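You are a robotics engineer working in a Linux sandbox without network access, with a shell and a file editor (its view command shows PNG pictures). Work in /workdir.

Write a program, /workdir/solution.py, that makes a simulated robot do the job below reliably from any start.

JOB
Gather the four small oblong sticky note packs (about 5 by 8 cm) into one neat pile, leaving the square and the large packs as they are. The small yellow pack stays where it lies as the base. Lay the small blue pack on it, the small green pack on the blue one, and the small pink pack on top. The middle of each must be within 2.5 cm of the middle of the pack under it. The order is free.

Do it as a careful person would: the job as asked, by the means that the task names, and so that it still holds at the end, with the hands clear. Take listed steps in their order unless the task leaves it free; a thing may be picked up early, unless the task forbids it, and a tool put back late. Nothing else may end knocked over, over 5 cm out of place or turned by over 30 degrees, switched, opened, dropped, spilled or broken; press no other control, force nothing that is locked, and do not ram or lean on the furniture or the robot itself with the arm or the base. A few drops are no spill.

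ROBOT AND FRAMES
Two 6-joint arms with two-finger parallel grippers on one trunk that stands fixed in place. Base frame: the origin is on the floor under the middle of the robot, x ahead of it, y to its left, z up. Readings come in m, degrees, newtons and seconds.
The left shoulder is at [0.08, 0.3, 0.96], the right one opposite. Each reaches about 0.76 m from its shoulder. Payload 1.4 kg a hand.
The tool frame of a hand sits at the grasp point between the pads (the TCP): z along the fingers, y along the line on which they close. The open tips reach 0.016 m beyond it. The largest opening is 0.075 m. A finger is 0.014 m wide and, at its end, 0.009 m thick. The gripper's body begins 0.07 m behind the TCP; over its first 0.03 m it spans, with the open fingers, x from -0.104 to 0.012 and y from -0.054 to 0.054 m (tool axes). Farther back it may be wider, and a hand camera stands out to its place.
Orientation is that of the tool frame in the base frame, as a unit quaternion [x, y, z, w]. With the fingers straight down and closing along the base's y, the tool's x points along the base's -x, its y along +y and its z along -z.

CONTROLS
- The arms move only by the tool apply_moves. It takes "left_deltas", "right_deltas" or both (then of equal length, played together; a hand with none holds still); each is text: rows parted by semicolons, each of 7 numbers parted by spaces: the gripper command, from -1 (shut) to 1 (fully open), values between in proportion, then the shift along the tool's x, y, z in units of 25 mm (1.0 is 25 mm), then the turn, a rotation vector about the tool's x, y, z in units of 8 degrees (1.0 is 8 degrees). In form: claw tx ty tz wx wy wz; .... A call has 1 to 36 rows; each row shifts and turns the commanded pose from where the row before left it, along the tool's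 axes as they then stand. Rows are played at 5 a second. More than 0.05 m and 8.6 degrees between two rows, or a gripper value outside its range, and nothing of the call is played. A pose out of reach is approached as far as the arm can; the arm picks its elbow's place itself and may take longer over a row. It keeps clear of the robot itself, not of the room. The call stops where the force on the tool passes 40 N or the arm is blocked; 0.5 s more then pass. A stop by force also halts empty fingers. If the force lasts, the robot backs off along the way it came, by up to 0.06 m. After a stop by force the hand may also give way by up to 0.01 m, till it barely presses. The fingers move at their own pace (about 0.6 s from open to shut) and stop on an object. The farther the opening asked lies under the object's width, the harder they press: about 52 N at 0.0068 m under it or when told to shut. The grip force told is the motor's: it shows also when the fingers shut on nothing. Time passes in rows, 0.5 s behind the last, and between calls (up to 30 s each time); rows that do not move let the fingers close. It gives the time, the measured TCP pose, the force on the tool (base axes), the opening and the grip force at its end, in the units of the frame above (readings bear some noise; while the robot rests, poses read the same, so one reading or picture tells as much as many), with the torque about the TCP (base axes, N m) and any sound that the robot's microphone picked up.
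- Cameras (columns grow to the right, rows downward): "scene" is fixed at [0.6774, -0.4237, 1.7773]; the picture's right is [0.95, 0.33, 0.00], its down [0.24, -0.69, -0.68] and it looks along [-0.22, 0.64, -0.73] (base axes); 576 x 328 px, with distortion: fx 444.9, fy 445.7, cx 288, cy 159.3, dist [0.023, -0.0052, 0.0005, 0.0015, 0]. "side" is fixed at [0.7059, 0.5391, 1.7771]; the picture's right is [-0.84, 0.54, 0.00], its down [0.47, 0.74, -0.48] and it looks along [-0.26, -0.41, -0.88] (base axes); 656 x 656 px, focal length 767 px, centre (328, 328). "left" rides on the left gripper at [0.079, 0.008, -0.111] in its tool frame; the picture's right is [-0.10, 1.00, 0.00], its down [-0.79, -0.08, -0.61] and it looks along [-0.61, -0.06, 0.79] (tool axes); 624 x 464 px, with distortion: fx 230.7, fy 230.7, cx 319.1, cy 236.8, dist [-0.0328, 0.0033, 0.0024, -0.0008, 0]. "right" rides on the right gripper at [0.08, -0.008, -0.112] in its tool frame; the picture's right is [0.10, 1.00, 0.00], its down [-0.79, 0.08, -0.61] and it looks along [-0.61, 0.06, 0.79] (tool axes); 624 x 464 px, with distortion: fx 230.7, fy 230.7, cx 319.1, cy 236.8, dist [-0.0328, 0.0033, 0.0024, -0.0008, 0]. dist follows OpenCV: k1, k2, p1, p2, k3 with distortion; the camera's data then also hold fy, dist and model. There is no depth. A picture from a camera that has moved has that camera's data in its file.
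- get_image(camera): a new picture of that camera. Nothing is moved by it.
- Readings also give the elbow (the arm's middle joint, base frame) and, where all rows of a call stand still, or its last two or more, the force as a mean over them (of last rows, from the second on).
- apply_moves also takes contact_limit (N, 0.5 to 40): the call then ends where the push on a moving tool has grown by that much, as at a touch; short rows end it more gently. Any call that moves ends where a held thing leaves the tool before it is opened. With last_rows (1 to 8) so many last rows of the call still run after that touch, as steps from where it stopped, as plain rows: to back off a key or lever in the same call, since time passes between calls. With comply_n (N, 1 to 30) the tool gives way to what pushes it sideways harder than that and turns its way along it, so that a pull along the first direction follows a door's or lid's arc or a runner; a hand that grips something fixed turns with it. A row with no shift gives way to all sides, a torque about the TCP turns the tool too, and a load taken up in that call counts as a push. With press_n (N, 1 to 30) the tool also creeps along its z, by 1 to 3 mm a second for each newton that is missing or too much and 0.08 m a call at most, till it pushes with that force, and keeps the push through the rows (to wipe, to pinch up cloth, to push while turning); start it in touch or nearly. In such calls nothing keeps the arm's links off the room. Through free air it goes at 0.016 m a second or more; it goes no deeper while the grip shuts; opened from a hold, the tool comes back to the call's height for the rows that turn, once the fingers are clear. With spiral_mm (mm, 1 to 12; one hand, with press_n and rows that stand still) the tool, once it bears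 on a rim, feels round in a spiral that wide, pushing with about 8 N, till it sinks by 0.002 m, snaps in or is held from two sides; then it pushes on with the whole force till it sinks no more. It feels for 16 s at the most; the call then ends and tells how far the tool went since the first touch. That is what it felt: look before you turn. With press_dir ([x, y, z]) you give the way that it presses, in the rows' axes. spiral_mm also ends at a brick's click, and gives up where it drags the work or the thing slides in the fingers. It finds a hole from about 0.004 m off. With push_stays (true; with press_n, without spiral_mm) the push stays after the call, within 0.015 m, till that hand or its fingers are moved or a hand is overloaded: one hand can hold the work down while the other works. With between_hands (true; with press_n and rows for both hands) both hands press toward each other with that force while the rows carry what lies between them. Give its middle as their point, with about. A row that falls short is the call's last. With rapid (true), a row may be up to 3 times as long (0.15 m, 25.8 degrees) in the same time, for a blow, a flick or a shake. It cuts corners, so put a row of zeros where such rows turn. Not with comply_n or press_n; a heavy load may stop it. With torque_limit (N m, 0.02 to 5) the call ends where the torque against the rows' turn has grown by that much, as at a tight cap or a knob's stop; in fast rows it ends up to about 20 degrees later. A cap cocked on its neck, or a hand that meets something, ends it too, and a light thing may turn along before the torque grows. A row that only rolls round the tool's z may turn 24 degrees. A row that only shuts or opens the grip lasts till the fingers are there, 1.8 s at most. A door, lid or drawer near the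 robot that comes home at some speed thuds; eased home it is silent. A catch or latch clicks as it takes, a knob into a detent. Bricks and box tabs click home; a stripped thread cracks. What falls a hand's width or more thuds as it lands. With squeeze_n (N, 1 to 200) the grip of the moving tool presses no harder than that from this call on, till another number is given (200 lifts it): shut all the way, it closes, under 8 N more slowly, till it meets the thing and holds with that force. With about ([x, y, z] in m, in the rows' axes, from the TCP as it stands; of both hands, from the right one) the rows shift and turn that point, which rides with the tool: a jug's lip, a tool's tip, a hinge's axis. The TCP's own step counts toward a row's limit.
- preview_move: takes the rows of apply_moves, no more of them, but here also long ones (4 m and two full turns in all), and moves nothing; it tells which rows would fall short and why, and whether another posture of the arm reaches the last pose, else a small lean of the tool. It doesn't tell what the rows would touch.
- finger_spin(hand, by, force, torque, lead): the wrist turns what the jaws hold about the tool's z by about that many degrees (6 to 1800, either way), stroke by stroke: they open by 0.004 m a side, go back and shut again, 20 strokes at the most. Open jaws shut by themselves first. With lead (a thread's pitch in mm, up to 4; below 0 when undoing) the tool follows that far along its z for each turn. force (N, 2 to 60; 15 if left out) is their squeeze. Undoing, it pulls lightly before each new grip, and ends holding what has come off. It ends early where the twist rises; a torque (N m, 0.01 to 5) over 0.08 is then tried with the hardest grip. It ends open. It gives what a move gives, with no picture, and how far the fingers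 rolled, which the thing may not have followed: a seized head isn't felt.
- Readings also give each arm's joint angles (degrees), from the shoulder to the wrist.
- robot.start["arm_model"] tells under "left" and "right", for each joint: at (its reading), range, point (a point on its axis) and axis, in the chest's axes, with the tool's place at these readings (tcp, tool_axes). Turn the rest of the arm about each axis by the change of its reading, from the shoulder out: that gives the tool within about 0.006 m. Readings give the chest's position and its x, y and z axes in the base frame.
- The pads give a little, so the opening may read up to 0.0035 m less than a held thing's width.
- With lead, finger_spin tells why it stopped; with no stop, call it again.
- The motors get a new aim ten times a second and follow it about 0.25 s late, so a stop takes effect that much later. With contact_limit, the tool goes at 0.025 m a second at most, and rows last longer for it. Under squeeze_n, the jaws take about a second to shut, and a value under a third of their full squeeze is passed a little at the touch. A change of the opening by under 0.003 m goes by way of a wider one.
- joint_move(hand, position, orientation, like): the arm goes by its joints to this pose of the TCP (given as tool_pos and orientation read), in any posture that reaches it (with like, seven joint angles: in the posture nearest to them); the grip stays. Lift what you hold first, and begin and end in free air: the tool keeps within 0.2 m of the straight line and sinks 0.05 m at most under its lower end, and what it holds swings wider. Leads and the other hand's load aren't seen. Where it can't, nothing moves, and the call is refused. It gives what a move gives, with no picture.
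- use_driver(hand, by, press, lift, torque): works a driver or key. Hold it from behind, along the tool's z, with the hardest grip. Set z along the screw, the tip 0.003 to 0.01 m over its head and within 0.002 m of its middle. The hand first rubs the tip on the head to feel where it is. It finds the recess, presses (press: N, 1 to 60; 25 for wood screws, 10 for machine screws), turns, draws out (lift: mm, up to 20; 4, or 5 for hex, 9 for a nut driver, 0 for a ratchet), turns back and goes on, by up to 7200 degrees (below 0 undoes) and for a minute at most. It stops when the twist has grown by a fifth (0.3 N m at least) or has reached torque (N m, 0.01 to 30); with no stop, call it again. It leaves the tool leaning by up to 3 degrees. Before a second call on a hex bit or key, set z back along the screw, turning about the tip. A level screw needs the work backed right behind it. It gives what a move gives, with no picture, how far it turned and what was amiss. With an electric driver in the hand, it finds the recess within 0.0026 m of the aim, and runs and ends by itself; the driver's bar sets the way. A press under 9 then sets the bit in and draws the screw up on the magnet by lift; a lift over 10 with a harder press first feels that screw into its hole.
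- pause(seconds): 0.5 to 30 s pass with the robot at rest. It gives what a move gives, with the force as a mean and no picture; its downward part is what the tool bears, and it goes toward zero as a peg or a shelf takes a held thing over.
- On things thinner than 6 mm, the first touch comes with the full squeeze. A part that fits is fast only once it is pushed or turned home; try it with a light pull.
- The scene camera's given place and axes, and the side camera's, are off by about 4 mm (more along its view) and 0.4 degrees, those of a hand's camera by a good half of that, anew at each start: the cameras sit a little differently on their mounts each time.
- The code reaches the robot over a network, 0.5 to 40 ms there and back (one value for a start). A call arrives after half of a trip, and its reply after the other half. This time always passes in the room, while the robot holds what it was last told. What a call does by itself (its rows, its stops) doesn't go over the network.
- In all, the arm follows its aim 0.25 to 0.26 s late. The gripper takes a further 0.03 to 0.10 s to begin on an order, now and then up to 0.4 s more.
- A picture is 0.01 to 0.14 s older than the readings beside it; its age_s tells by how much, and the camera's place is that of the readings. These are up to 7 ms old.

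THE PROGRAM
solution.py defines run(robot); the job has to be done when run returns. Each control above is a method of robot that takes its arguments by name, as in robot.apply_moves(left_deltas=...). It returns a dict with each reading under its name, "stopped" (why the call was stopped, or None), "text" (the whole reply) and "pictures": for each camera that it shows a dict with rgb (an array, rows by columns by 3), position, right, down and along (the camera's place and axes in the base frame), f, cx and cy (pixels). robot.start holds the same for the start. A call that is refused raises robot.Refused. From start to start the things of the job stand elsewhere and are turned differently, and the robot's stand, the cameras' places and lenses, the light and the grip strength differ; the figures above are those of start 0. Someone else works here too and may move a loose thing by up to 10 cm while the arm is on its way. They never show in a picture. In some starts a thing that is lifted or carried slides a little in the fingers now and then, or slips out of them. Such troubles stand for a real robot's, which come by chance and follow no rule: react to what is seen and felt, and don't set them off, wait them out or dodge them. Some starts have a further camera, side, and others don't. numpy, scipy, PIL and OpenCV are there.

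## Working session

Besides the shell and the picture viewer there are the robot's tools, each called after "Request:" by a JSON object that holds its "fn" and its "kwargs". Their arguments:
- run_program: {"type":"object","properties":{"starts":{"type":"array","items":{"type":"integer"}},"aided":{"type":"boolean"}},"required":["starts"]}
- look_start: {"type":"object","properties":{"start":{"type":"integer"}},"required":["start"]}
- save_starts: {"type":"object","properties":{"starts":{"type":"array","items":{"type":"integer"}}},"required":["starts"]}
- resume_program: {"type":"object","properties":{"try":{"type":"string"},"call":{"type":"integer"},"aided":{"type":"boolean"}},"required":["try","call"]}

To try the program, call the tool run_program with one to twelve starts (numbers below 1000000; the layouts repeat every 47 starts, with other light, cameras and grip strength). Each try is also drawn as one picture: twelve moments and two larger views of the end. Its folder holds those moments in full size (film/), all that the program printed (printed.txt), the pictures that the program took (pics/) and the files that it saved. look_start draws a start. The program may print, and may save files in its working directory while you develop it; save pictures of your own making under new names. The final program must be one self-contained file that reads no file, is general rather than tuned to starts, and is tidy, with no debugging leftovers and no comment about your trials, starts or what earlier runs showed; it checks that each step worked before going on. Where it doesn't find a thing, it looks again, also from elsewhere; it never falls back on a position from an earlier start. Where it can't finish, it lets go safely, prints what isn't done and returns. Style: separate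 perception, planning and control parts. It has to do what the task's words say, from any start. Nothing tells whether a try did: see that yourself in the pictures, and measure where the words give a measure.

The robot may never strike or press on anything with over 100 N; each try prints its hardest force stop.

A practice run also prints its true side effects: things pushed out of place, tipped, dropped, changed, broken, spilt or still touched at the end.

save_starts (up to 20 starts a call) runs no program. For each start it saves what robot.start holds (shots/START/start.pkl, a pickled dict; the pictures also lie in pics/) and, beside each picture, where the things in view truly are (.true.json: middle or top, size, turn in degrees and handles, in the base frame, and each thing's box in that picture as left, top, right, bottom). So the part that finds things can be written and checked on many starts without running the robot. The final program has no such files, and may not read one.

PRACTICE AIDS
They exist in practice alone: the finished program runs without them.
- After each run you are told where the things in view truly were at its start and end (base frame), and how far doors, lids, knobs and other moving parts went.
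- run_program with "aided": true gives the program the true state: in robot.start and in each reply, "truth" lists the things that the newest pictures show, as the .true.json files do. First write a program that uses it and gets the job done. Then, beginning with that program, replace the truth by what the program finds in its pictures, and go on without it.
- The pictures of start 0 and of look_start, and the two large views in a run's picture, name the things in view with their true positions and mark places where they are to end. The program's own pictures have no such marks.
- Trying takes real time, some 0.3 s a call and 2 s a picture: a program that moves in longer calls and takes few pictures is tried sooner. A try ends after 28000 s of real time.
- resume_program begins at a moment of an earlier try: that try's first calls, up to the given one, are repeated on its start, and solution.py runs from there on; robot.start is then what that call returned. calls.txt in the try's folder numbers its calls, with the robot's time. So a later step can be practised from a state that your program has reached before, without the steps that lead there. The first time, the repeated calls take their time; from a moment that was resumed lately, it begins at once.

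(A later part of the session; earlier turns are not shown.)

Request:
{"fn": "run_program", "kwargs": {"starts": [3,8,13,19,24,33,38,42], "aided": true}}

```text
start 3: the program ran to its end; ended at 282 s after 130 calls; force stops 0; side effects: none; picture: runs/039_start3/film.png
truly, at the start (base frame, m): small sticky note pack middle [0.607, 0.195, 0.925], turned 75.0 degrees; small sticky note pack middle [0.692, 0.332, 0.925], turned -82.0 degrees; small sticky note pack middle [0.576, 0.074, 0.925], turned 80.0 degrees; small sticky note pack middle [0.582, 0.339, 0.925], turned -67.0 degrees; bottle cap middle [0.595, 0.251, 0.826], turned -91.0 degrees; bottle cap middle [0.595, 0.188, 0.826], turned -89.0 degrees; face mask pouch middle [0.636, -0.238, 1.003], turned -94.0 degrees; face mask pouch middle [0.643, -0.346, 1.001], turned -98.0 degrees; rice wine bottle middle [0.595, 0.315, 0.731], turned -87.0 degrees; rice wine bottle middle [0.595, 0.251, 0.731], turned -91.0 degrees; bottle cap middle [0.595, 0.124, 0.826], turned -94.0 degrees; bottle cap middle [0.647, 0.208, 0.826], turned -90.0 degrees; rice wine bottle middle [0.595, 0.188, 0.731], turned -89.0 degrees; bottle cap middle [0.647, 0.143, 0.826], turned -86.0 degrees; lid middle [0.61, 0.435, 0.722], turned -100.0 degrees; extra large sticky note pack middle [0.635, 0.486, 0.925], turned -73.0 degrees
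truly, at the end (base frame, m): small sticky note pack middle [0.693, 0.324, 0.935], turned -3.0 degrees; small sticky note pack middle [0.692, 0.332, 0.925], turned -82.0 degrees; small sticky note pack middle [0.698, 0.332, 0.945], turned 177.0 degrees; small sticky note pack middle [0.7, 0.331, 0.956], turned -3.0 degrees; extra large sticky note pack middle [0.635, 0.486, 0.925], turned -73.0 degrees; large sticky note pack middle [0.627, 0.51, 0.935], turned -82.0 degrees; bottle cap middle [0.595, 0.251, 0.826], turned -91.0 degrees; face mask pouch middle [0.636, -0.238, 1.003], turned -94.0 degrees; face mask pouch middle [0.643, -0.346, 1.001], turned -98.0 degrees; bottle cap middle [0.595, 0.188, 0.826], turned -89.0 degrees; bottle cap middle [0.647, 0.208, 0.826], turned -90.0 degrees; face mask pouch middle [0.687, -0.221, 0.998], turned -92.0 degrees; large sticky note pack middle [0.787, 0.344, 0.925], turned -84.0 degrees; bottle cap middle [0.595, -0.066, 0.826], turned -86.0 degrees; bottle cap middle [0.595, 0.124, 0.826], turned -94.0 degrees; large sticky note pack middle [0.793, 0.229, 0.935], turned -90.0 degrees
The four small packs are piled: yellow, blue, green, pink.

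start 8: the program ran to its end; ended at 318 s after 128 calls; force stops 0; side effects: none; picture: runs/039_start8/film.png
truly, at the start (base frame, m): small sticky note pack middle [0.544, 0.199, 0.925], turned -85.0 degrees; small sticky note pack middle [0.634, 0.313, 0.925], turned 90.0 degrees; small sticky note pack middle [0.583, 0.085, 0.925], turned -142.0 degrees; small sticky note pack middle [0.528, 0.329, 0.925], turned 110.0 degrees; bottle cap middle [0.545, 0.315, 0.826], turned -87.0 degrees; bottle cap middle [0.545, 0.251, 0.826], turned -91.0 degrees; bottle cap middle [0.545, 0.188, 0.826], turned -89.0 degrees; bottle cap middle [0.597, 0.208, 0.826], turned -90.0 degrees; rice wine bottle middle [0.545, 0.315, 0.731], turned -87.0 degrees; rice wine bottle middle [0.545, 0.251, 0.731], turned -91.0 degrees; bottle cap middle [0.545, 0.124, 0.826], turned -94.0 degrees; rice wine bottle middle [0.545, 0.188, 0.731], turned -89.0 degrees; bottle cap middle [0.597, 0.143, 0.826], turned -86.0 degrees; lid middle [0.56, 0.435, 0.722], turned -100.0 degrees; extra large sticky note pack middle [0.585, 0.486, 0.925], turned -73.0 degrees; large sticky note pack middle [0.577, 0.51, 0.935], turned -82.0 degrees
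truly, at the end (base frame, m): small sticky note pack middle [0.626, 0.309, 0.935], turned 47.0 degrees; small sticky note pack middle [0.634, 0.313, 0.925], turned 90.0 degrees; small sticky note pack middle [0.63, 0.312, 0.945], turned -155.0 degrees; small sticky note pack middle [0.631, 0.314, 0.956], turned -154.0 degrees; bottle cap middle [0.545, 0.315, 0.826], turned -87.0 degrees; extra large sticky note pack middle [0.585, 0.486, 0.925], turned -73.0 degrees; bottle cap middle [0.545, 0.251, 0.826], turned -91.0 degrees; large sticky note pack middle [0.577, 0.51, 0.935], turned -82.0 degrees; large sticky note pack middle [0.737, 0.344, 0.925], turned -84.0 degrees; bottle cap middle [0.545, 0.188, 0.826], turned -89.0 degrees; bottle cap middle [0.597, 0.208, 0.826], turned -90.0 degrees; large sticky note pack middle [0.743, 0.229, 0.935], turned -90.0 degrees; large sticky note pack middle [0.738, 0.222, 0.925], turned -85.0 degrees; square sticky note pack middle [0.691, 0.5, 0.925], turned -105.0 degrees; face mask pouch middle [0.586, -0.238, 1.003], turned -94.0 degrees; bottle cap middle [0.597, 0.143, 0.826], turned -86.0 degrees
The four small packs are piled: yellow, blue, green, pink.

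start 13: the program ran to its end; ended at 338 s after 140 calls; force stops 0; side effects: none; picture: runs/039_start13/film.png
truly, at the start (base frame, m): small sticky note pack middle [0.588, 0.238, 0.925], turned -117.0 degrees; small sticky note pack middle [0.642, 0.382, 0.925], turned -82.0 degrees; small sticky note pack middle [0.586, 0.107, 0.925], turned -2.0 degrees; small sticky note pack middle [0.544, 0.385, 0.925], turned -90.0 degrees; bottle cap middle [0.545, 0.301, 0.826], turned -91.0 degrees; bottle cap middle [0.545, 0.238, 0.826], turned -89.0 degrees; bottle cap middle [0.545, 0.365, 0.826], turned -87.0 degrees; bottle cap middle [0.545, 0.174, 0.826], turned -94.0 degrees; bottle cap middle [0.597, 0.258, 0.826], turned -90.0 degrees; rice wine bottle middle [0.545, 0.301, 0.731], turned -91.0 degrees; bottle cap middle [0.597, 0.193, 0.826], turned -86.0 degrees; rice wine bottle middle [0.545, 0.238, 0.731], turned -89.0 degrees; rice wine bottle middle [0.545, 0.365, 0.731], turned -87.0 degrees; bottle cap middle [0.545, 0.111, 0.826], turned -85.0 degrees; rice wine bottle middle [0.545, 0.174, 0.731], turned -94.0 degrees; bottle cap middle [0.597, 0.129, 0.826], turned -90.0 degrees
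truly, at the end (base frame, m): small sticky note pack middle [0.655, 0.389, 0.935], turned -141.0 degrees; small sticky note pack middle [0.642, 0.382, 0.925], turned -82.0 degrees; small sticky note pack middle [0.652, 0.387, 0.945], turned 35.0 degrees; small sticky note pack middle [0.651, 0.389, 0.956], turned -146.0 degrees; extra large sticky note pack middle [0.585, 0.536, 0.925], turned -73.0 degrees; bottle cap middle [0.545, 0.301, 0.826], turned -91.0 degrees; large sticky note pack middle [0.577, 0.56, 0.935], turned -82.0 degrees; bottle cap middle [0.545, 0.238, 0.826], turned -89.0 degrees; bottle cap middle [0.597, 0.258, 0.826], turned -90.0 degrees; large sticky note pack middle [0.737, 0.394, 0.925], turned -84.0 degrees; large sticky note pack middle [0.743, 0.279, 0.935], turned -90.0 degrees; large sticky note pack middle [0.738, 0.272, 0.925], turned -85.0 degrees; face mask pouch middle [0.593, -0.296, 1.001], turned -98.0 degrees; bottle cap middle [0.545, 0.174, 0.826], turned -94.0 degrees; square sticky note pack middle [0.691, 0.55, 0.925], turned -105.0 degrees; bottle cap middle [0.597, 0.193, 0.826], turned -86.0 degrees
The four small packs are piled: yellow, blue, green, pink.

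start 19: the program ran to its end; ended at 233 s after 112 calls; force stops 0; side effects: none; picture: runs/039_start19/film.png
truly, at the start (base frame, m): small sticky note pack middle [0.515, 0.2, 0.925], turned 149.0 degrees; small sticky note pack middle [0.592, 0.332, 0.925], turned -82.0 degrees; small sticky note pack middle [0.498, 0.002, 0.925], turned -88.0 degrees; small sticky note pack middle [0.482, 0.333, 0.925], turned 34.0 degrees; bottle cap middle [0.495, 0.315, 0.826], turned -87.0 degrees; bottle cap middle [0.495, 0.251, 0.826], turned -91.0 degrees; bottle cap middle [0.495, 0.188, 0.826], turned -89.0 degrees; face mask pouch middle [0.536, -0.238, 1.003], turned -94.0 degrees; face mask pouch middle [0.543, -0.346, 1.001], turned -98.0 degrees; rice wine bottle middle [0.495, 0.315, 0.731], turned -87.0 degrees; rice wine bottle middle [0.495, 0.251, 0.731], turned -91.0 degrees; bottle cap middle [0.495, 0.124, 0.826], turned -94.0 degrees; bottle cap middle [0.547, 0.208, 0.826], turned -90.0 degrees; rice wine bottle middle [0.495, 0.188, 0.731], turned -89.0 degrees; bottle cap middle [0.547, 0.143, 0.826], turned -86.0 degrees; lid middle [0.51, 0.435, 0.722], turned -100.0 degrees
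truly, at the end (base frame, m): small sticky note pack middle [0.593, 0.328, 0.935], turned 129.0 degrees; small sticky note pack middle [0.592, 0.332, 0.925], turned -82.0 degrees; small sticky note pack middle [0.59, 0.317, 0.945], turned -52.0 degrees; small sticky note pack middle [0.593, 0.319, 0.956], turned -50.0 degrees; extra large sticky note pack middle [0.535, 0.486, 0.925], turned -73.0 degrees; large sticky note pack middle [0.527, 0.51, 0.935], turned -82.0 degrees; large sticky note pack middle [0.687, 0.344, 0.925], turned -84.0 degrees; large sticky note pack middle [0.693, 0.229, 0.935], turned -90.0 degrees; large sticky note pack middle [0.688, 0.222, 0.925], turned -85.0 degrees; face mask pouch middle [0.536, -0.238, 1.003], turned -94.0 degrees; face mask pouch middle [0.543, -0.346, 1.001], turned -98.0 degrees; square sticky note pack middle [0.641, 0.5, 0.925], turned -105.0 degrees; bottle cap middle [0.547, 0.208, 0.826], turned -90.0 degrees; bottle cap middle [0.495, 0.188, 0.826], turned -89.0 degrees; bottle cap middle [0.547, 0.143, 0.826], turned -86.0 degrees; face mask pouch middle [0.587, -0.221, 0.998], turned -92.0 degrees
The four small packs are piled: yellow, blue, green, pink.

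start 24: the program ran to its end; ended at 367 s after 170 calls; force stops 0; side effects: none; picture: runs/039_start24/film.png
truly, at the start (base frame, m): small sticky note pack middle [0.594, 0.199, 0.925], turned -85.0 degrees; small sticky note pack middle [0.692, 0.332, 0.925], turned -82.0 degrees; small sticky note pack middle [0.62, 0.102, 0.925], turned 25.0 degrees; small sticky note pack middle [0.587, 0.33, 0.925], turned 25.0 degrees; bottle cap middle [0.595, 0.315, 0.826], turned -87.0 degrees; bottle cap middle [0.595, 0.251, 0.826], turned -91.0 degrees; bottle cap middle [0.595, 0.188, 0.826], turned -89.0 degrees; face mask pouch middle [0.636, -0.238, 1.003], turned -94.0 degrees; face mask pouch middle [0.643, -0.346, 1.001], turned -98.0 degrees; rice wine bottle middle [0.595, 0.315, 0.731], turned -87.0 degrees; rice wine bottle middle [0.595, 0.251, 0.731], turned -91.0 degrees; bottle cap middle [0.595, 0.124, 0.826], turned -94.0 degrees; bottle cap middle [0.647, 0.208, 0.826], turned -90.0 degrees; rice wine bottle middle [0.595, 0.188, 0.731], turned -89.0 degrees; bottle cap middle [0.647, 0.143, 0.826], turned -86.0 degrees; extra large sticky note pack middle [0.635, 0.486, 0.925], turned -73.0 degrees
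truly, at the end (base frame, m): small sticky note pack middle [0.699, 0.334, 0.935], turned -8.0 degrees; small sticky note pack middle [0.692, 0.332, 0.925], turned -82.0 degrees; small sticky note pack middle [0.697, 0.333, 0.945], turned -8.0 degrees; small sticky note pack middle [0.701, 0.329, 0.956], turned -5.0 degrees; extra large sticky note pack middle [0.635, 0.486, 0.925], turned -73.0 degrees; large sticky note pack middle [0.627, 0.51, 0.935], turned -82.0 degrees; face mask pouch middle [0.636, -0.238, 1.003], turned -94.0 degrees; face mask pouch middle [0.643, -0.346, 1.001], turned -98.0 degrees; bottle cap middle [0.595, 0.188, 0.826], turned -89.0 degrees; bottle cap middle [0.647, 0.208, 0.826], turned -90.0 degrees; large sticky note pack middle [0.787, 0.344, 0.925], turned -84.0 degrees; face mask pouch middle [0.687, -0.221, 0.998], turned -92.0 degrees; bottle cap middle [0.595, -0.066, 0.826], turned -86.0 degrees; bottle cap middle [0.595, 0.124, 0.826], turned -94.0 degrees; large sticky note pack middle [0.793, 0.229, 0.935], turned -90.0 degrees; square sticky note pack middle [0.741, 0.5, 0.925], turned -105.0 degrees
The four small packs are piled: yellow, blue, green, pink.

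start 33: the program ran to its end; ended at 275 s after 129 calls; force stops 0; side effects: none; picture: runs/039_start33/film.png
truly, at the start (base frame, m): small sticky note pack middle [0.532, 0.186, 0.925], turned 87.0 degrees; small sticky note pack middle [0.592, 0.332, 0.925], turned -82.0 degrees; small sticky note pack middle [0.483, 0.013, 0.925], turned 58.0 degrees; small sticky note pack middle [0.494, 0.335, 0.925], turned -90.0 degrees; bottle cap middle [0.495, 0.315, 0.826], turned -87.0 degrees; bottle cap middle [0.495, 0.251, 0.826], turned -91.0 degrees; bottle cap middle [0.495, 0.188, 0.826], turned -89.0 degrees; face mask pouch middle [0.536, -0.238, 1.003], turned -94.0 degrees; face mask pouch middle [0.543, -0.346, 1.001], turned -98.0 degrees; rice wine bottle middle [0.495, 0.315, 0.731], turned -87.0 degrees; rice wine bottle middle [0.495, 0.251, 0.731], turned -91.0 degrees; bottle cap middle [0.495, 0.124, 0.826], turned -94.0 degrees; bottle cap middle [0.547, 0.208, 0.826], turned -90.0 degrees; rice wine bottle middle [0.495, 0.188, 0.731], turned -89.0 degrees; bottle cap middle [0.547, 0.143, 0.826], turned -86.0 degrees; lid middle [0.51, 0.435, 0.722], turned -100.0 degrees
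truly, at the end (base frame, m): small sticky note pack middle [0.595, 0.326, 0.935], turned 123.0 degrees; small sticky note pack middle [0.592, 0.333, 0.925], turned -82.0 degrees; small sticky note pack middle [0.595, 0.336, 0.945], turned -56.0 degrees; small sticky note pack middle [0.599, 0.338, 0.956], turned 132.0 degrees; extra large sticky note pack middle [0.535, 0.486, 0.925], turned -73.0 degrees; large sticky note pack middle [0.527, 0.51, 0.935], turned -82.0 degrees; large sticky note pack middle [0.687, 0.344, 0.925], turned -84.0 degrees; large sticky note pack middle [0.693, 0.229, 0.935], turned -90.0 degrees; large sticky note pack middle [0.688, 0.222, 0.925], turned -85.0 degrees; face mask pouch middle [0.536, -0.238, 1.003], turned -94.0 degrees; face mask pouch middle [0.543, -0.346, 1.001], turned -98.0 degrees; square sticky note pack middle [0.641, 0.5, 0.925], turned -105.0 degrees; bottle cap middle [0.547, 0.208, 0.826], turned -90.0 degrees; bottle cap middle [0.495, 0.188, 0.826], turned -89.0 degrees; face mask pouch middle [0.587, -0.221, 0.998], turned -92.0 degrees; bottle cap middle [0.547, 0.143, 0.826], turned -86.0 degrees
The four small packs are piled: yellow, blue, green, pink.

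start 38: the program ran to its end; ended at 326 s after 142 calls; force stops 0; side effects: none; picture: runs/039_start38/film.png
truly, at the start (base frame, m): small sticky note pack middle [0.623, 0.171, 0.925], turned -157.0 degrees; small sticky note pack middle [0.692, 0.332, 0.925], turned -82.0 degrees; small sticky note pack middle [0.575, 0.018, 0.925], turned 84.0 degrees; small sticky note pack middle [0.594, 0.335, 0.925], turned -90.0 degrees; bottle cap middle [0.595, 0.315, 0.826], turned -87.0 degrees; bottle cap middle [0.595, 0.251, 0.826], turned -91.0 degrees; bottle cap middle [0.595, 0.188, 0.826], turned -89.0 degrees; face mask pouch middle [0.636, -0.238, 1.003], turned -94.0 degrees; face mask pouch middle [0.643, -0.346, 1.001], turned -98.0 degrees; rice wine bottle middle [0.595, 0.315, 0.731], turned -87.0 degrees; rice wine bottle middle [0.595, 0.251, 0.731], turned -91.0 degrees; bottle cap middle [0.595, 0.124, 0.826], turned -94.0 degrees; bottle cap middle [0.647, 0.208, 0.826], turned -90.0 degrees; rice wine bottle middle [0.595, 0.188, 0.731], turned -89.0 degrees; lid middle [0.61, 0.435, 0.722], turned -100.0 degrees; bottle cap middle [0.647, 0.143, 0.826], turned -86.0 degrees
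truly, at the end (base frame, m): small sticky note pack middle [0.693, 0.329, 0.935], turned 169.0 degrees; small sticky note pack middle [0.693, 0.332, 0.925], turned -82.0 degrees; small sticky note pack middle [0.698, 0.335, 0.945], turned 175.0 degrees; small sticky note pack middle [0.695, 0.337, 0.956], turned -177.0 degrees; extra large sticky note pack middle [0.635, 0.486, 0.925], turned -73.0 degrees; large sticky note pack middle [0.627, 0.51, 0.935], turned -82.0 degrees; face mask pouch middle [0.636, -0.238, 1.003], turned -94.0 degrees; face mask pouch middle [0.643, -0.346, 1.001], turned -98.0 degrees; bottle cap middle [0.595, 0.188, 0.826], turned -89.0 degrees; bottle cap middle [0.647, 0.208, 0.826], turned -90.0 degrees; large sticky note pack middle [0.787, 0.344, 0.925], turned -84.0 degrees; face mask pouch middle [0.687, -0.221, 0.998], turned -92.0 degrees; bottle cap middle [0.595, -0.066, 0.826], turned -86.0 degrees; bottle cap middle [0.595, 0.124, 0.826], turned -94.0 degrees; large sticky note pack middle [0.793, 0.229, 0.935], turned -90.0 degrees; square sticky note pack middle [0.741, 0.5, 0.925], turned -105.0 degrees
The four small packs are piled: yellow, blue, green, pink.

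start 42: the program ran to its end; ended at 195 s after 114 calls; force stops 0; side effects: none; picture: runs/039_start42/film.png
truly, at the start (base frame, m): small sticky note pack middle [0.564, 0.184, 0.925], turned 115.0 degrees; small sticky note pack middle [0.642, 0.332, 0.925], turned -82.0 degrees; small sticky note pack middle [0.58, 0.068, 0.925], turned -24.0 degrees; small sticky note pack middle [0.534, 0.346, 0.925], turned 145.0 degrees; bottle cap middle [0.545, 0.315, 0.826], turned -87.0 degrees; bottle cap middle [0.545, 0.251, 0.826], turned -91.0 degrees; bottle cap middle [0.545, 0.188, 0.826], turned -89.0 degrees; bottle cap middle [0.597, 0.208, 0.826], turned -90.0 degrees; rice wine bottle middle [0.545, 0.315, 0.731], turned -87.0 degrees; rice wine bottle middle [0.545, 0.251, 0.731], turned -91.0 degrees; bottle cap middle [0.545, 0.124, 0.826], turned -94.0 degrees; rice wine bottle middle [0.545, 0.188, 0.731], turned -89.0 degrees; bottle cap middle [0.597, 0.143, 0.826], turned -86.0 degrees; lid middle [0.56, 0.435, 0.722], turned -100.0 degrees; extra large sticky note pack middle [0.585, 0.486, 0.925], turned -73.0 degrees; large sticky note pack middle [0.577, 0.51, 0.935], turned -82.0 degrees
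truly, at the end (base frame, m): small sticky note pack middle [0.644, 0.332, 0.935], turned 140.0 degrees; small sticky note pack middle [0.642, 0.332, 0.925], turned -82.0 degrees; small sticky note pack middle [0.644, 0.333, 0.945], turned -39.0 degrees; small sticky note pack middle [0.641, 0.342, 0.956], turned 143.0 degrees; extra large sticky note pack middle [0.585, 0.486, 0.925], turned -73.0 degrees; large sticky note pack middle [0.577, 0.51, 0.935], turned -82.0 degrees; bottle cap middle [0.545, 0.315, 0.826], turned -87.0 degrees; bottle cap middle [0.545, 0.251, 0.826], turned -91.0 degrees; large sticky note pack middle [0.737, 0.344, 0.925], turned -84.0 degrees; bottle cap middle [0.597, 0.208, 0.826], turned -90.0 degrees; large sticky note pack middle [0.743, 0.229, 0.935], turned -90.0 degrees; bottle cap middle [0.545, 0.188, 0.826], turned -89.0 degrees; large sticky note pack middle [0.738, 0.222, 0.925], turned -85.0 degrees; square sticky note pack middle [0.691, 0.5, 0.925], turned -105.0 degrees; face mask pouch middle [0.586, -0.238, 1.003], turned -94.0 degrees; face mask pouch middle [0.593, -0.346, 1.001], turned -98.0 degrees
The four small packs are piled: yellow, blue, green, pink.
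```

```bash
cd /workdir && python sm.py 039
```

```text
039_start3 S lag -17..11 | 8/10 9/10 2/11 y0 |  Sc FAKEbig PUSHb kb pl SLIP i kb pl SLIP i FAKEg kg kg pl i kp pl i i L
039_start8 S lag -16..10 | 9/10 5/10 2/11 y0 |  Sc kb FAKEy pl SLIP i kb pl SLIP i FAKEg kg? SEEK kg pl SLIP i kg pl i kp pl i i L
039_start13 S lag -16..13 | 15/10 4/10 2/11 y0 |  Sc FAKEb PUSHb? SEEK kb FAKEy pl SLIP SLIP i kb pl SLIP i kb pl i kg pl i kp pl i i L
039_start19 S lag -15..5 | 4/10 11/10 4/11 y0 |  Sc kb FAKEy pl? SEEK SLIP i FAKEg kg kg pl SLIP i kg pl SLIP i kp pl i i L
039_start24 S lag -13..10 | 7/10 2/10 6/11 y0 |  Sc kb FAKEy pl SLIP i kb pl i kg pl SLIP i kg pl SLIP i kg pl i FAKEp kp kp pl SLIP i kp pl i i L
039_start33 S lag -19..3 | 8/10 10/10 4/11 y1 |  Sc FAKEbig FAKEb kb kb kb pl SLIP i kg pl i kp pl SLIP i kp pl i i L
039_start38 S lag -13..8 | 3/10 8/10 4/11 y1 |  Sc FAKEbig FAKEb kb kb pl SLIP i PUSHg kg pl SLIP i kg pl SLIP i kg pl i kp pl i i L
039_start42 S lag -20..17 | 2/10 1/10 9/11 y0 |  Sc FAKEbig kb pl SLIP i kg pl SLIP i kg pl i FAKEp kp? SEEK kp pl SLIP i i L
```

```bash
cd /workdir && cat build.sh && ./build.sh final && wc solution.py && grep -n "dbg\|DEBUG\|pickle\|open(\|truth\|FAKE\|SLIPS\|NOSIDE" solution.py; python3 -c "import ast;ast.parse(open('solution.py').read());print('ok')"
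```

```text
#!/bin/bash
cd /workdir; cat src/*.py > solution.py; [ "$1" = final ] || cat tail.py >> solution.py; python -m py_compile solution.py
 1802  9823 86083 solution.py
ok
```

```bash
cd /workdir && cat src/*.py | head -700
```

```text
"""Pile the four small sticky note packs: blue, green and pink on the yellow one.

Perception  Packs are boxes whose silhouettes are fitted to colour edges. The fixed cameras
            give their rough places; the hand's camera then makes a map of the shelf. Each later
            picture places the hand in that map, as the joints' readings are too coarse.
Planning    A pack is taken across its width with a leaning hand. One that can't be taken as
            it lies is first nudged along the shelf.
Control     One arm looks, does the next thing that the pile needs, and looks again, so a pack
            that slips or has been moved is found and handled anew.

Lengths are in metres and angles in radians.
"""
import copy

import cv2
import numpy as np
from numpy.lib.stride_tricks import sliding_window_view
from scipy.spatial.transform import Rotation

BASE = "yellow"
LAYERS = ("blue", "green", "pink")           # from the bottom up
COLOURS = (BASE,) + LAYERS
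PAPER = np.array([0.076, 0.051, 0.009])      # the coloured block of a small pack
WRAPPED = np.array([0.079, 0.054, 0.010])    # the same with its film
THICK = WRAPPED[2]
UP = np.array([0.0, 0.0, 1.0])


def rotation(vector):
    return Rotation.from_rotvec(vector).as_matrix()


def direction(angle):
    """Level unit vectors at angles from the base's x."""
    return np.stack([np.cos(angle), np.sin(angle), np.zeros_like(angle)], -1)


def times(length, vector):
    """Lengths times vectors, one by one."""
    return np.asarray(length)[..., None] * vector


def combinations(*choices):
    """Every combination of the choices, as one flat array per choice."""
    return [grid.ravel() for grid in np.meshgrid(*choices, indexing="ij")]


def fold(angle):
    """An angle between two undirected lines, within a quarter turn of zero."""
    return (angle + np.pi / 2) % np.pi - np.pi / 2


class Pose:
    """Place and axes of a frame, or of many."""

    def __init__(self, place, axes):
        self.place, self.axes = np.array(place, float), np.array(axes, float)

    def apply(self, points):
        return self.place + np.einsum("...ij,...j->...i", self.axes, points)

    def then(self, inner):
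        """The outer pose of a frame that is given within this one."""
        return Pose(self.apply(inner.place), self.axes @ inner.axes)

    def inverse(self):
        return Pose(-self.place @ self.axes, self.axes.T)


class Unfinished(Exception):
    """The job can't be taken any further."""


# ---------------------------------------------------------------------------
# Perception: pictures, box models and their fit
# ---------------------------------------------------------------------------

HUES = {"pink": (-35, 22), "yellow": (36, 68), "green": (72, 150), "blue": (172, 216)}
CORNERS = np.array([[x, y, z] for x in (-.5, .5) for y in (-.5, .5) for z in (0., 1.)])
EDGE_BIAS = 0.3      # pixels by which a bright pack spreads over a dark ground


class Box:
    """A pack: the middle of its underside, its axes and its size."""

    def __init__(self, colour, foot, axes, size):
        self.colour = colour
        self.foot = np.array(foot, float)
        self.axes = np.array(axes, float)
        self.size = np.array(size, float)

    @property
    def yaw(self):
        return np.arctan2(self.axes[1, 0], self.axes[0, 0])

    @property
    def lean(self):
        return np.arccos(min(1.0, abs(self.axes[2, 2])))

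    @property
    def top(self):
        return self.points(CORNERS)[:, 2].max()

    @property
    def pose(self):
        return Pose(self.foot, self.axes)

    def at(self, pose):
        return Box(self.colour, pose.place, pose.axes, self.size)

    def flat_at(self, height):
        return self.at(Pose([*self.foot[:2], height], rotation(UP * self.yaw)))

    def points(self, unit):
        return self.foot + (unit * self.size) @ self.axes.T

    def gap_to(self, points):
        """Level distance of points from the box's outline (negative inside)."""
        local = (np.asarray(points)[..., :2] - self.foot[:2]) @ rotation(UP * self.yaw)[:2, :2]
        over = np.abs(local) - self.size[:2] / 2
        return np.linalg.norm(np.maximum(over, 0), axis=-1) + np.minimum(over.max(-1), 0)

    def entry(self, origin, rays, grow=0.0):
        """Share of each ray's length at which it enters the box (inf for a miss)."""
        start = (origin - self.foot) @ self.axes - UP * self.size[2] / 2
        slope = rays @ self.axes
        slope = np.where(np.abs(slope) < 1e-9, 1e-9, slope)
        half = self.size / 2 + grow
        one, two = (-half - start) / slope, (half - start) / slope
        near, far = np.minimum(one, two).max(1), np.maximum(one, two).min(1)
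        return np.where((near < far) & (near > 0), near, np.inf)


class View:
    """A picture with its camera, and how strongly each pixel shows each pack colour."""

    def __init__(self, picture):
        self.place = np.array(picture["position"], float)
        self.axes = Rotation.from_matrix(np.column_stack(
            [picture["right"], picture["down"], picture["along"]])).as_matrix()
        self.focal = np.array([picture["f"], picture.get("fy", picture["f"])])
        self.centre = np.array([picture["cx"], picture["cy"]]) - 0.5
        self.dist = np.array(picture.get("dist", np.zeros(5)), float)
        self.rgb = self._balanced(np.asarray(picture["rgb"]))
        self.free = np.ones(self.rgb.shape[:2], np.uint8)   # 0 where the hand is in the way
        self.tint, self.strength, self.chroma = self._tints(self.rgb)
        self.backdrop = dict.fromkeys(COLOURS, 0 * self.free)   # 1 where a large pack should show

    @staticmethod
    def _balanced(rgb):
        """The picture without its colour cast, and with its overexposed channels made up."""
        image = rgb.astype(np.float32) / 255
        clipped = np.clip((image - 0.96) / 0.03, 0, 1)
        pixels = image[::3, ::3].reshape(-1, 3)
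        high = pixels.max(1)
        grey = pixels[(high > 0.12) & (high < 0.95) & (pixels.min(1) > 0.65 * high)]
        if len(grey) > 100:
            image /= np.median(grey / grey.mean(1, keepdims=True), axis=0)
        made_up = image.max(2) + np.maximum(image.min(2) - 0.5, 0) / 4
        return image + clipped * (made_up[..., None] - image)

    @staticmethod
    def _tints(image):
        """Per colour, a measure that discounts shade and one that does not; and the chroma."""
        image = cv2.GaussianBlur(image, (0, 0), 0.6)
        red, green, blue = cv2.split(image)
        hue, saturation, value = cv2.split(cv2.cvtColor(image, cv2.COLOR_RGB2HSV))
        washed_out_green = (value > 1) & (np.abs(saturation - 0.24) < 0.1) & (np.abs(hue - 65) < 12)
        hue[washed_out_green] = 85
        chroma = np.array([red - (green + blue) / 2, 0.87 * (green - blue)]) / (value + 0.4)
        tint, strength = {}, {}
        for colour, (low, high) in HUES.items():
            off = np.abs((hue - (low + high) / 2 + 180) % 360 - 180)
            window = np.clip(((high - low) / 2 - off) / 8 + 0.5, 0, 1)
            strength[colour] = saturation * value * window * (1.5 if colour == "green" else 1)
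            tint[colour] = strength[colour] / (value + 0.4)
        return tint, strength, chroma

    def project(self, points):
        return self.pixels((points - self.place) @ self.axes)

    def pixels(self, local):
        flat = np.clip(local[..., :2] / np.maximum(local[..., 2:], 1e-4), -2.5, 2.5)
        x, y = flat[..., 0], flat[..., 1]
        k1, k2, p1, p2, k3 = self.dist
        r2 = x * x + y * y
        gain = 1 + r2 * (k1 + r2 * (k2 + r2 * k3))
        bent = np.stack([x * gain + 2 * p1 * x * y + p2 * (r2 + 2 * x * x),
                         y * gain + 2 * p2 * x * y + p1 * (r2 + 2 * y * y)], -1)
        return bent * self.focal + self.centre

    def rays(self, pixels):
        """The pixels' lines of sight, in the camera's axes."""
        flat = cv2.undistortPoints(((pixels - self.centre) / self.focal).reshape(-1, 1, 2),
                                   np.eye(3), self.dist).reshape(-1, 2)
        return np.column_stack([flat, np.ones(len(flat))])

    def on_plane(self, pixels, height):
        return landing(self.place, self.rays(pixels) @ self.axes.T, height)

    def grid(self, step):
        """Evenly spread pixel positions, in rows and columns."""
        rows, columns = (np.arange((step - 1) / 2, size, step) for size in self.free.shape)
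        return np.stack(np.meshgrid(columns, rows), -1)

    def shows(self, pixels):
        return sample(self.free, pixels, cv2.INTER_NEAREST) > 0

    def evidence(self, colour, covers=()):
        """Two images: how far a pixel speaks for lying within a pack, and for lying beside it."""
        shown = (np.clip(self.tint[colour] / 0.1 - 0.3, 0, 1) - 0.4) * self.free
        for cover in covers:
            self.paint(shown, cover.points(CORNERS), 0)
        explained = np.maximum(shown, 0) * self.backdrop[colour]
        return [cv2.GaussianBlur(image, (0, 0), 1.2)
                for image in (shown - 0.25 * explained, explained - shown)]

    def paint(self, image, points, value):
        """Fill the picture of the points' hull, unless it reaches behind the camera."""
        if ((points - self.place) @ self.axes[:, 2]).min() > 0.01:
            cv2.fillConvexPoly(image, cv2.convexHull(self.project(points).astype(np.int32)), value)


def landing(origin, rays, height):
    """Where rays meet a level plane; far away for those that don't."""
    return origin + rays * (height - origin[..., 2:]) / np.minimum(rays[..., 2:], -0.001)


def sample(image, pixels, mode=cv2.INTER_LINEAR):
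    """The image's values at pixel positions, zero outside it."""
    flat = pixels.reshape(-1, 2).astype(np.float32)
    padded = np.concatenate([flat, np.zeros((256 - len(flat) % 256, 2), np.float32)])
    values = cv2.remap(image, padded.reshape(-1, 256, 2), None, mode).ravel()
    return values[:len(flat)].reshape(pixels.shape[:-1])


class Outline:
    """Points along a box's silhouette in a view, and the colour edges found near them."""

    def __init__(self, view, box, others, reach):
        self.view, self.box = view, box
        self.unit, self.normal = self._silhouette()
        self.length = len(self.unit)
        points = box.points(self.unit)
        pixels = view.project(points)
        beyond = pixels + 3 * self.normal
        seen = (view.shows(beyond) & view.shows(pixels - 3 * self.normal)
                & (sample(view.backdrop[box.colour], beyond, cv2.INTER_NEAREST) == 0))
        rays = points - view.place
        for other in others:
            if other is not box and np.linalg.norm(other.foot - box.foot) < 0.25:
                entry = other.entry(view.place, rays, 0.001)
                seen &= entry > 0.995 if other.colour != box.colour else np.isinf(entry)
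        self.unit, self.normal, pixels = self.unit[seen], self.normal[seen], pixels[seen]
        self.visible = len(self.unit)
        offset, found = self._edges(pixels, reach)
        self.unit, self.normal = self.unit[found], self.normal[found]
        self.edge = pixels[found] + offset[found, None] * self.normal

    def _silhouette(self):
        corners = self.box.points(CORNERS)
        units, normals = [np.zeros((0, 3))], [np.zeros((0, 2))]
        if ((corners - self.view.place) @ self.view.axes[:, 2]).min() > 0.01:
            local = (corners - self.view.place) @ self.view.axes
            hull = cv2.convexHull((local[:, :2] / local[:, 2:] * 100).astype(np.float32),
                                  returnPoints=False).ravel()
            pixels = self.view.pixels(local)
            for a, b in zip(hull, np.roll(hull, -1)):
                length = np.linalg.norm(pixels[b] - pixels[a])
                count = int(np.clip((length - 2) / 3, 0, 14))
                if count:
                    share = (np.arange(count) + 1.0) / (count + 1)
                    along = (pixels[b] - pixels[a]) / length
                    units.append(CORNERS[a] + share[:, None] * (CORNERS[b] - CORNERS[a]))
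                    normals.append(np.tile([along[1], -along[0]], (count, 1)))
        return np.concatenate(units), np.concatenate(normals)

    def _edges(self, pixels, reach):
        """Along each outward normal: the clearest change of chroma at which the colour ends."""
        steps = np.arange(-reach - 4.5, reach + 4.6, 0.5)
        line = pixels[:, None] + steps[:, None] * self.normal[:, None]
        tint = sliding_window_view(sample(self.view.tint[self.box.colour], line), 17, axis=1)
        chroma = sliding_window_view(sample(self.view.chroma[0], line)
                                     + 1j * sample(self.view.chroma[1], line), 17, axis=1)
        change = np.abs(chroma[..., 5:8].mean(2) - chroma[..., 9:12].mean(2))
        inside = tint[..., :7].max(2)
        ending = (inside > 0.06) * (1 - tint[..., 11:14].mean(2) / (inside + 1e-6))
        steps = steps[8:-8]
        peak = (change[:, 1:-1] >= change[:, :-2]) & (change[:, 1:-1] > change[:, 2:])
        merit = peak * (change * ending * (ending > 0.3) * (change > 0.03)
                        * (1 - 0.5 * np.abs(steps) / reach))[:, 1:-1]
        best, rows = merit.argmax(1) + 1, np.arange(len(pixels))
        before, at, after = (change[rows, best + shift] for shift in (-1, 0, 1))
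        offset = steps[best] + 0.25 * (after - before) / np.maximum(2 * at - before - after, 1e-6)
        return offset - EDGE_BIAS, merit.max(1) > 0

    def misfit(self):
        return ((self.view.project(self.box.points(self.unit)) - self.edge) * self.normal).sum(1)

    def support(self):
        """How many silhouette points lie on an edge."""
        distance = np.linalg.norm(self.box.points(self.unit) - self.view.place, axis=1)
        allowed = np.maximum(1.5, 0.0012 * self.view.focal[0] / distance)
        return (np.abs(self.misfit()) < allowed).sum()


def freedom(shift=0.0, rise=0.0, lean=0.0, yaw=0.0, size=0.0, thickness=0.0):
    """How far a box is expected to be off, in the order of its nine unknowns."""
    return np.array([shift, shift, rise, lean, lean, yaw, size, size, thickness])


def fit(views, boxes, loose_views=(), loose_boxes=(), reaches=(6, 4, 3, 2), others=(),
        rise=0.0):
    """Move cameras and boxes until the silhouettes lie on the colour edges.

    loose_views and loose_boxes pair those that may move with their expected errors;
    with `rise`, all boxes may also go up or down together. Returns that common rise.
    """
    slot, spreads = {}, [np.array([rise])]
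    for thing, spread in list(loose_views) + list(loose_boxes):
        slot[id(thing)] = sum(len(s) for s in spreads)
        spreads.append(np.asarray(spread, float))
    spread = np.concatenate(spreads)
    total = np.zeros(len(spread))
    for reach in reaches:
        outlines = [Outline(view, box, list(boxes) + list(others), reach)
                    for view in views for box in boxes]
        outlines = [outline for outline in outlines if len(outline.unit)]
< truncated lines 329-398 >
...ers = first.points(CORNERS)[:, None, :2] - second.points(CORNERS)[:, :2]
    return np.linalg.norm(corners, axis=2).min(1).max() < tolerance


def clearness(view, box):
    """Share of a box's whole silhouette on which its colour ends at no other pack's."""
    outline = Outline(view, box, (), 2)
    if outline.length < 8:
        return 0.0
    beyond = outline.edge + 3 * outline.normal
    bare = np.max([sample(tint, beyond) for tint in view.tint.values()], axis=0) < 0.1
    return ((np.abs(outline.misfit()) < 1.5) * (0.4 + 0.6 * bare)).sum() / outline.length


def filled(view, box):
    """Share of the visible top of a box that has its colour."""
    grid = np.linspace(-0.35, 0.35, 5)
    pixels = view.project(box.points(np.array([[x, y, 1.0] for x in grid for y in grid])))
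    seen = view.shows(pixels)
    return (sample(view.tint[box.colour], pixels[seen]) > 0.05).mean() if seen.any() else 0.0


def agreement(view, box, others=()):
    """Share of a box's visible silhouette that lies on edges, and the share that is visible."""
    outline = Outline(view, box, others, 4)
    return outline.support() / max(outline.visible, 1), outline.visible / max(outline.length, 1)


def likeness(view, box, others=()):
    """Where a box's picture and its colour coincide, as a share of where either is found.

    Pixels that large packs of that colour account for count little.
    """
    pixels = view.grid(3).reshape(-1, 2)
    pixels = pixels[view.shows(pixels)]
    rays = view.rays(pixels) @ view.axes.T
    near = np.isfinite(box.entry(view.place, rays, 0.022))
    pixels, rays = pixels[near], rays[near]
    inside = np.isfinite(entry := box.entry(view.place, rays))
    for other in others:
        inside &= entry <= other.entry(view.place, rays)
    tint = sample(view.tint[box.colour], pixels)
    shown = tint > np.clip(0.45 * np.percentile([0, *tint], 95), 0.06, 0.11)
    own = shown & (sample(view.backdrop[box.colour], pixels, cv2.INTER_NEAREST) == 0)
    either = np.where(own | inside & ~shown, 1, 0.3 * inside)
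    return (inside & own).sum() / (either.sum() + 1)


class Probes:
    """Points within a box and on rings around it, in units of its size."""

    def __init__(self, along, across, layers, rings):
        self.inner = np.column_stack(combinations(along, across, layers))
        ring = [point for end, side in rings
                for point in [(0.8 * x, y) for x in along[::2] for y in (-side, side)]
                + [(x, 0.8 * y) for x in (-end, end) for y in across[::2]]]
        self.points = np.concatenate([self.inner] + [np.insert(ring, 2, z, 1) for z in (0, 1)])

    def coverage(self, evidence, pixels, exposed=True):
        """For many pictures of the points: how well a colour fills the box and ends with it."""
        within, beside = map(sample, evidence, np.split(pixels, [len(self.inner)], axis=1))
        return (within * exposed).sum(1) + beside.reshape(len(pixels), 2, -1).max(1).sum(1)

    def exposed(self, view, box, others):
        """Which of the inner points a view shows."""
        points = box.points(self.inner)
        seen = view.shows(view.project(points))
        for other in others:
            if other is not box:
                seen &= other.entry(view.place, points - view.place, 0.001) > 1
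        return seen


FINE = Probes([-.47, -.32, -.16, 0, .16, .32, .47], [-.455, -.25, 0, .25, .455], [.15, .85],
              [(.533, .55), (.62, .68)])
COARSE = Probes([-.38, 0, .38], [-.33, 0, .33], [.7], [(.64, .7)])


def evolve(score, spread, tries, seeds=()):
    """The best of some unknowns around zero, by a random search that narrows."""
    random = np.random.default_rng(0)
    draws = random.normal(size=(tries, len(spread))) * spread
    draws[:len(seeds) + 1] = [0 * spread, *seeds]
    for narrowing in (0.4, 0.28, 0.18, 0.11, 0.06, 0.03):
        draws = np.repeat(draws[np.argsort(-score(draws))[:tries // 40]], 40, axis=0)
        fresh = np.arange(len(draws)) % 40 > 0
        draws[fresh] += random.normal(size=draws[fresh].shape) * spread * narrowing
    return draws[score(draws).argmax()]


def align(view, boxes, spread, probes, tries, others=(), penalty=None):
    """Coarse search for the camera pose under which the boxes cover their colours."""
    evidence = {colour: view.evidence(colour) for colour in {box.colour for box in boxes}}
    shown = [probes.exposed(view, box, others) for box in boxes]

    def score(draws):
        axes = rotation(draws[:, 3:]) @ view.axes
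        total = -0.004 * len(probes.points) * ((draws / spread) ** 2).sum(1)
        if penalty:
            total -= penalty(view.place + draws[:, :3], axes)
        for box, seen in zip(boxes, shown):
            local = (box.points(probes.points) - view.place - draws[:, None, :3]) @ axes
            total += probes.coverage(evidence[box.colour], view.pixels(local), seen)
        return total

    best = evolve(score, spread, tries)
    view.place, view.axes = view.place + best[:3], rotation(best[3:]) @ view.axes


def search(view, box, poses, spread, covers=(), seeds=(), tries=1200):
    """The box where it best covers its colour; `poses` turns rows of unknowns into poses."""
    evidence = view.evidence(box.colour, covers)

    def score(draws):
        pose = poses(draws)
        points = pose.place[:, None] + FINE.points * box.size @ pose.axes.transpose(0, 2, 1)
        return (FINE.coverage(evidence, view.project(points))
                - 0.8 * np.linalg.norm(draws / spread, axis=1))

    pose = poses(evolve(score, spread, tries, seeds)[None])
    return box.at(Pose(pose.place[0], pose.axes[0]))

# ---------------------------------------------------------------------------
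# Perception: the hand in its own picture, and the map of the shelf
# ---------------------------------------------------------------------------

# Two edges of a finger in tool axes, with y counted outward from its pad.
FINGER_EDGES = (np.array([[-6.3, 0, 14], [-14.8, 0, 4], [-27.2, 0, -15], [-40.6, 0, -35]]) / 1000,
                np.array([[7, 2.4, 12], [7, 5, -6], [7, 14.9, -35]]) / 1000)
FINGER_HULL = np.array([[8, -2, 19], [8, 5, 19], [-9, -2, 19], [-18, -2, 4], [-60, -2, -55],
                        [9, 30, -55], [9, -2, -55]]) / 1000


def on_fingers(shape, pose, gap):
    """A shape placed on each of the two fingers, in the base frame."""
    return [pose.apply((shape + [0, gap / 2, 0]) * [1, side, 1]) for side in (-1, 1)]


def mount_error(shots):
    """How far the hand camera sits from its given place, in tool axes.

    Found by laying the fingers' known edges on the pictures: (view, pose, gap) each.
    """
    edges = []
    for view, pose, gap in shots:
        grey = cv2.GaussianBlur(np.sqrt(view.rgb.mean(2)), (0, 0), 0.8)
        lines = [line for edge in FINGER_EDGES for line in on_fingers(edge, pose, gap)]
        share = (np.arange(6)[:, None] + 0.5) / 6
        pieces = [(a, b) for line in lines for a, b in zip(line, line[1:])]
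        points = np.concatenate([a + share * (b - a) for a, b in pieces])
        along = np.repeat([view.project(b) - view.project(a) for a, b in pieces], 6, axis=0)
        edges.append((points, along / np.linalg.norm(along, axis=1, keepdims=True),
                      cv2.Sobel(grey, -1, 1, 0) / 8, cv2.Sobel(grey, -1, 0, 1) / 8))
    best = np.zeros(3)
    for step, count in ((0.0012, 6), (0.0003, 4)):
        line = np.arange(-count, count + 1) * step
        shifts = best + np.stack(np.meshgrid(line, line, line), -1).reshape(-1, 3)
        score = np.zeros(len(shifts))
        for (view, pose, _), (points, along, across, down) in zip(shots, edges):
            pixels = view.project(points - (shifts @ pose.axes.T)[:, None])
            slope = sample(across, pixels) * along[:, 1] - sample(down, pixels) * along[:, 0]
            score += np.sqrt(np.abs(slope) + 0.002).mean(1)
        best = shifts[(score * (1 - 0.004 * ((shifts / 0.0025) ** 2).sum(1))).argmax()]
    return best


def candidates(view, height):
    """Boxes of any size that fit the view's colour patches, with how clearly they do."""
    found = []
    for colour in COLOURS:
        for box in patches(view, colour, height):
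            fit([view], [box], (), [(box, freedom(0.01, yaw=0.3, size=0.01))], (4, 3, 2))
            if box.size[1] > box.size[0]:
                box.axes, box.size = box.axes @ rotation(UP * np.pi / 2), box.size[[1, 0, 2]]
            found.append((clearness(view, box) * filled(view, box), box))
    return sorted(found, key=lambda pair: -pair[0])


def smallness(box, scale=1.0, spread=0.005):
    """1 for a box with just the outline of a small pack, falling to 0 for others."""
    return np.exp(-0.5 * (((box.size[:2] * scale - PAPER[:2]) / spread) ** 2).sum())


def shelf_height(views, guess):
    """The height at which most colours show a patch with the size of a small pack."""
    heights = guess + np.arange(-0.2, 0.2, 0.004)
    votes = np.zeros(len(heights))
    for view in views:
        found = candidates(view, guess)
        scales = (view.place[2] - heights) / (view.place[2] - guess)
        for colour in COLOURS:
            votes += [max([clear * smallness(box, scale, 0.004) for clear, box in found
                           if box.colour == colour], default=0) for scale in scales]
    return heights[votes.argmax()] if votes.max() > 0.5 else None


def overlap(first, second):
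    """Share of the smaller of two outlines that the other covers."""
    shapes = [cv2.convexHull((box.points(CORNERS)[:, :2] * 1000).astype(np.float32))
              for box in (first, second)]
    return cv2.intersectConvexConvex(*shapes)[0] / min(cv2.contourArea(s) for s in shapes)


def lying_on(box, others):
    """Those of the other packs that cover part of a pack."""
    return [other for other in others
            if other.foot[2] > box.foot[2] + THICK / 3 and overlap(box, other) > 0.03]


def sort_out(views, height):
    """The small pack of each colour, as far as seen, and the other packs."""
    found = [pair for view in views for pair in candidates(view, height) if pair[0] > 0.4]
    small, others = {}, []
    for colour in COLOURS:
        rated = [(clear ** 2 * smallness(box), box) for clear, box in found if box.colour == colour]
        merit, box = max(rated, key=lambda pair: pair[0], default=(0, None))
        if merit > 0.2:
            small[colour] = Box(colour, box.foot, box.axes, PAPER)
    for _, box in sorted(found, key=lambda pair: -pair[0] ** 2 * pair[1].size[:2].prod()):
        if all(overlap(box, known) < (0.3 if known.colour == box.colour else 0.7)
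               for known in others + list(small.values())):
            others.append(box)
    return small, others


class Shelf:
    """The map: the shelf's height, the small packs, and the ground that other things take."""

    CELL, CELLS = 0.002, 500
    BLUR = 0.02          # a pack accounts for its colour less and less up to this distance

    def __init__(self, height, packs, large, views):
        self.height, self.packs = height, packs
        self.corner = (np.mean([box.foot[:2] for box in packs.values()], axis=0)
                       - self.CELL * self.CELLS / 2)
        self.taken = self._coloured_ground(views)
        self.nearness = {colour: np.clip(1 - self._distance(grid) / self.BLUR, 0, 1)
                         for colour, grid in self.taken.items()}
        taken = np.max(list(self.taken.values()), axis=0)
        self.clearance = self._distance(taken) - self._distance(1 - taken)
        middles = self._cells(np.array([box.foot for box in large + list(packs.values())]))
        safe = np.zeros((self.CELLS, self.CELLS), np.uint8)
        cv2.fillConvexPoly(safe, cv2.convexHull(middles.round().astype(np.int32)), 1)
        self.brink = self._distance(safe)

    def _cells(self, points):
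        return (points[..., :2] - self.corner) / self.CELL

    def _distance(self, grid):
        return np.minimum(cv2.distanceTransform(1 - grid, cv2.DIST_L2, 5) * self.CELL, 1.0)

    def _coloured_ground(self, views):
        """Per colour: the cells that show it, in all views, and hold no small pack."""
        line = np.arange(self.CELLS) * self.CELL
        ground = np.stack([*np.meshgrid(line + self.corner[0], line + self.corner[1]),
                           np.full((self.CELLS, self.CELLS), self.height + 0.007)], -1)
        shown = {colour: np.zeros(ground.shape[:2], bool) for colour in COLOURS}
        bare = np.zeros(ground.shape[:2], bool)
        for view in views:
            pixels, open_to_view = view.project(ground), view.free.copy()
            for box in self.packs.values():
                view.paint(open_to_view, box.points(CORNERS * [1.12, 1.18, 1.6] - 0.3 * UP), 0)
            seen = sample(open_to_view, pixels, cv2.INTER_NEAREST) > 0
            tints = {colour: sample(view.tint[colour], pixels) > 0.07 for colour in COLOURS}
            bare |= seen & ~np.any(list(tints.values()), axis=0)
            for colour in COLOURS:
                shown[colour] |= seen & tints[colour]
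        return {colour: cv2.morphologyEx((shown[colour] & ~bare).astype(np.uint8), cv2.MORPH_OPEN,
                                         np.ones((5, 5), np.uint8)) for colour in COLOURS}

    def backdrop(self, view):
        """Per colour: the pixels of a view at which large packs should show."""
        pixels = view.grid(4)
        cells = np.clip([self._cells(view.on_plane(pixels, self.height + rise))
                         for rise in (0, 0.007, 0.014)], -1, self.CELLS)
        masks = {}
        for colour, grid in self.taken.items():
            coarse = sample(grid, cells, cv2.INTER_NEAREST).max(0).reshape(pixels.shape[:2])
            masks[colour] = cv2.resize(cv2.dilate(coarse, np.ones((3, 3), np.uint8)),
                                       view.free.shape[::-1])
        return masks

    def unexplained(self, view):
        """A function of camera places and axes: how much of the view's colour is on no pack."""
        pixels = view.grid(4).reshape(-1, 2)
        distance = np.linalg.norm(view.on_plane(pixels, self.height) - view.place, axis=1)
        area = (np.minimum(distance, 0.25) * 4 / view.focal[0]) ** 2 * (distance < 0.45)
        rays = {}
        for colour in COLOURS:
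            shown = view.shows(pixels) & (sample(view.tint[colour], pixels) > 0.1)
            summed = np.cumsum(area * shown)
            chosen = np.searchsorted(summed, np.arange(0.5e-4, summed[-1], 1e-4))
            if len(chosen):
                rays[colour] = view.rays(pixels[chosen])

        def amount(places, axes):
            total = 0
            for colour, local in rays.items():
                sights = places[:, None], local @ axes.transpose(0, 2, 1)
                hits = [landing(*sights, self.height + rise) for rise in (0.005, 0.015)]
                near = [sample(self.nearness[colour], self._cells(hit).clip(-1, self.CELLS))
                        for hit in hits]
                if box := self.packs.get(colour):
```

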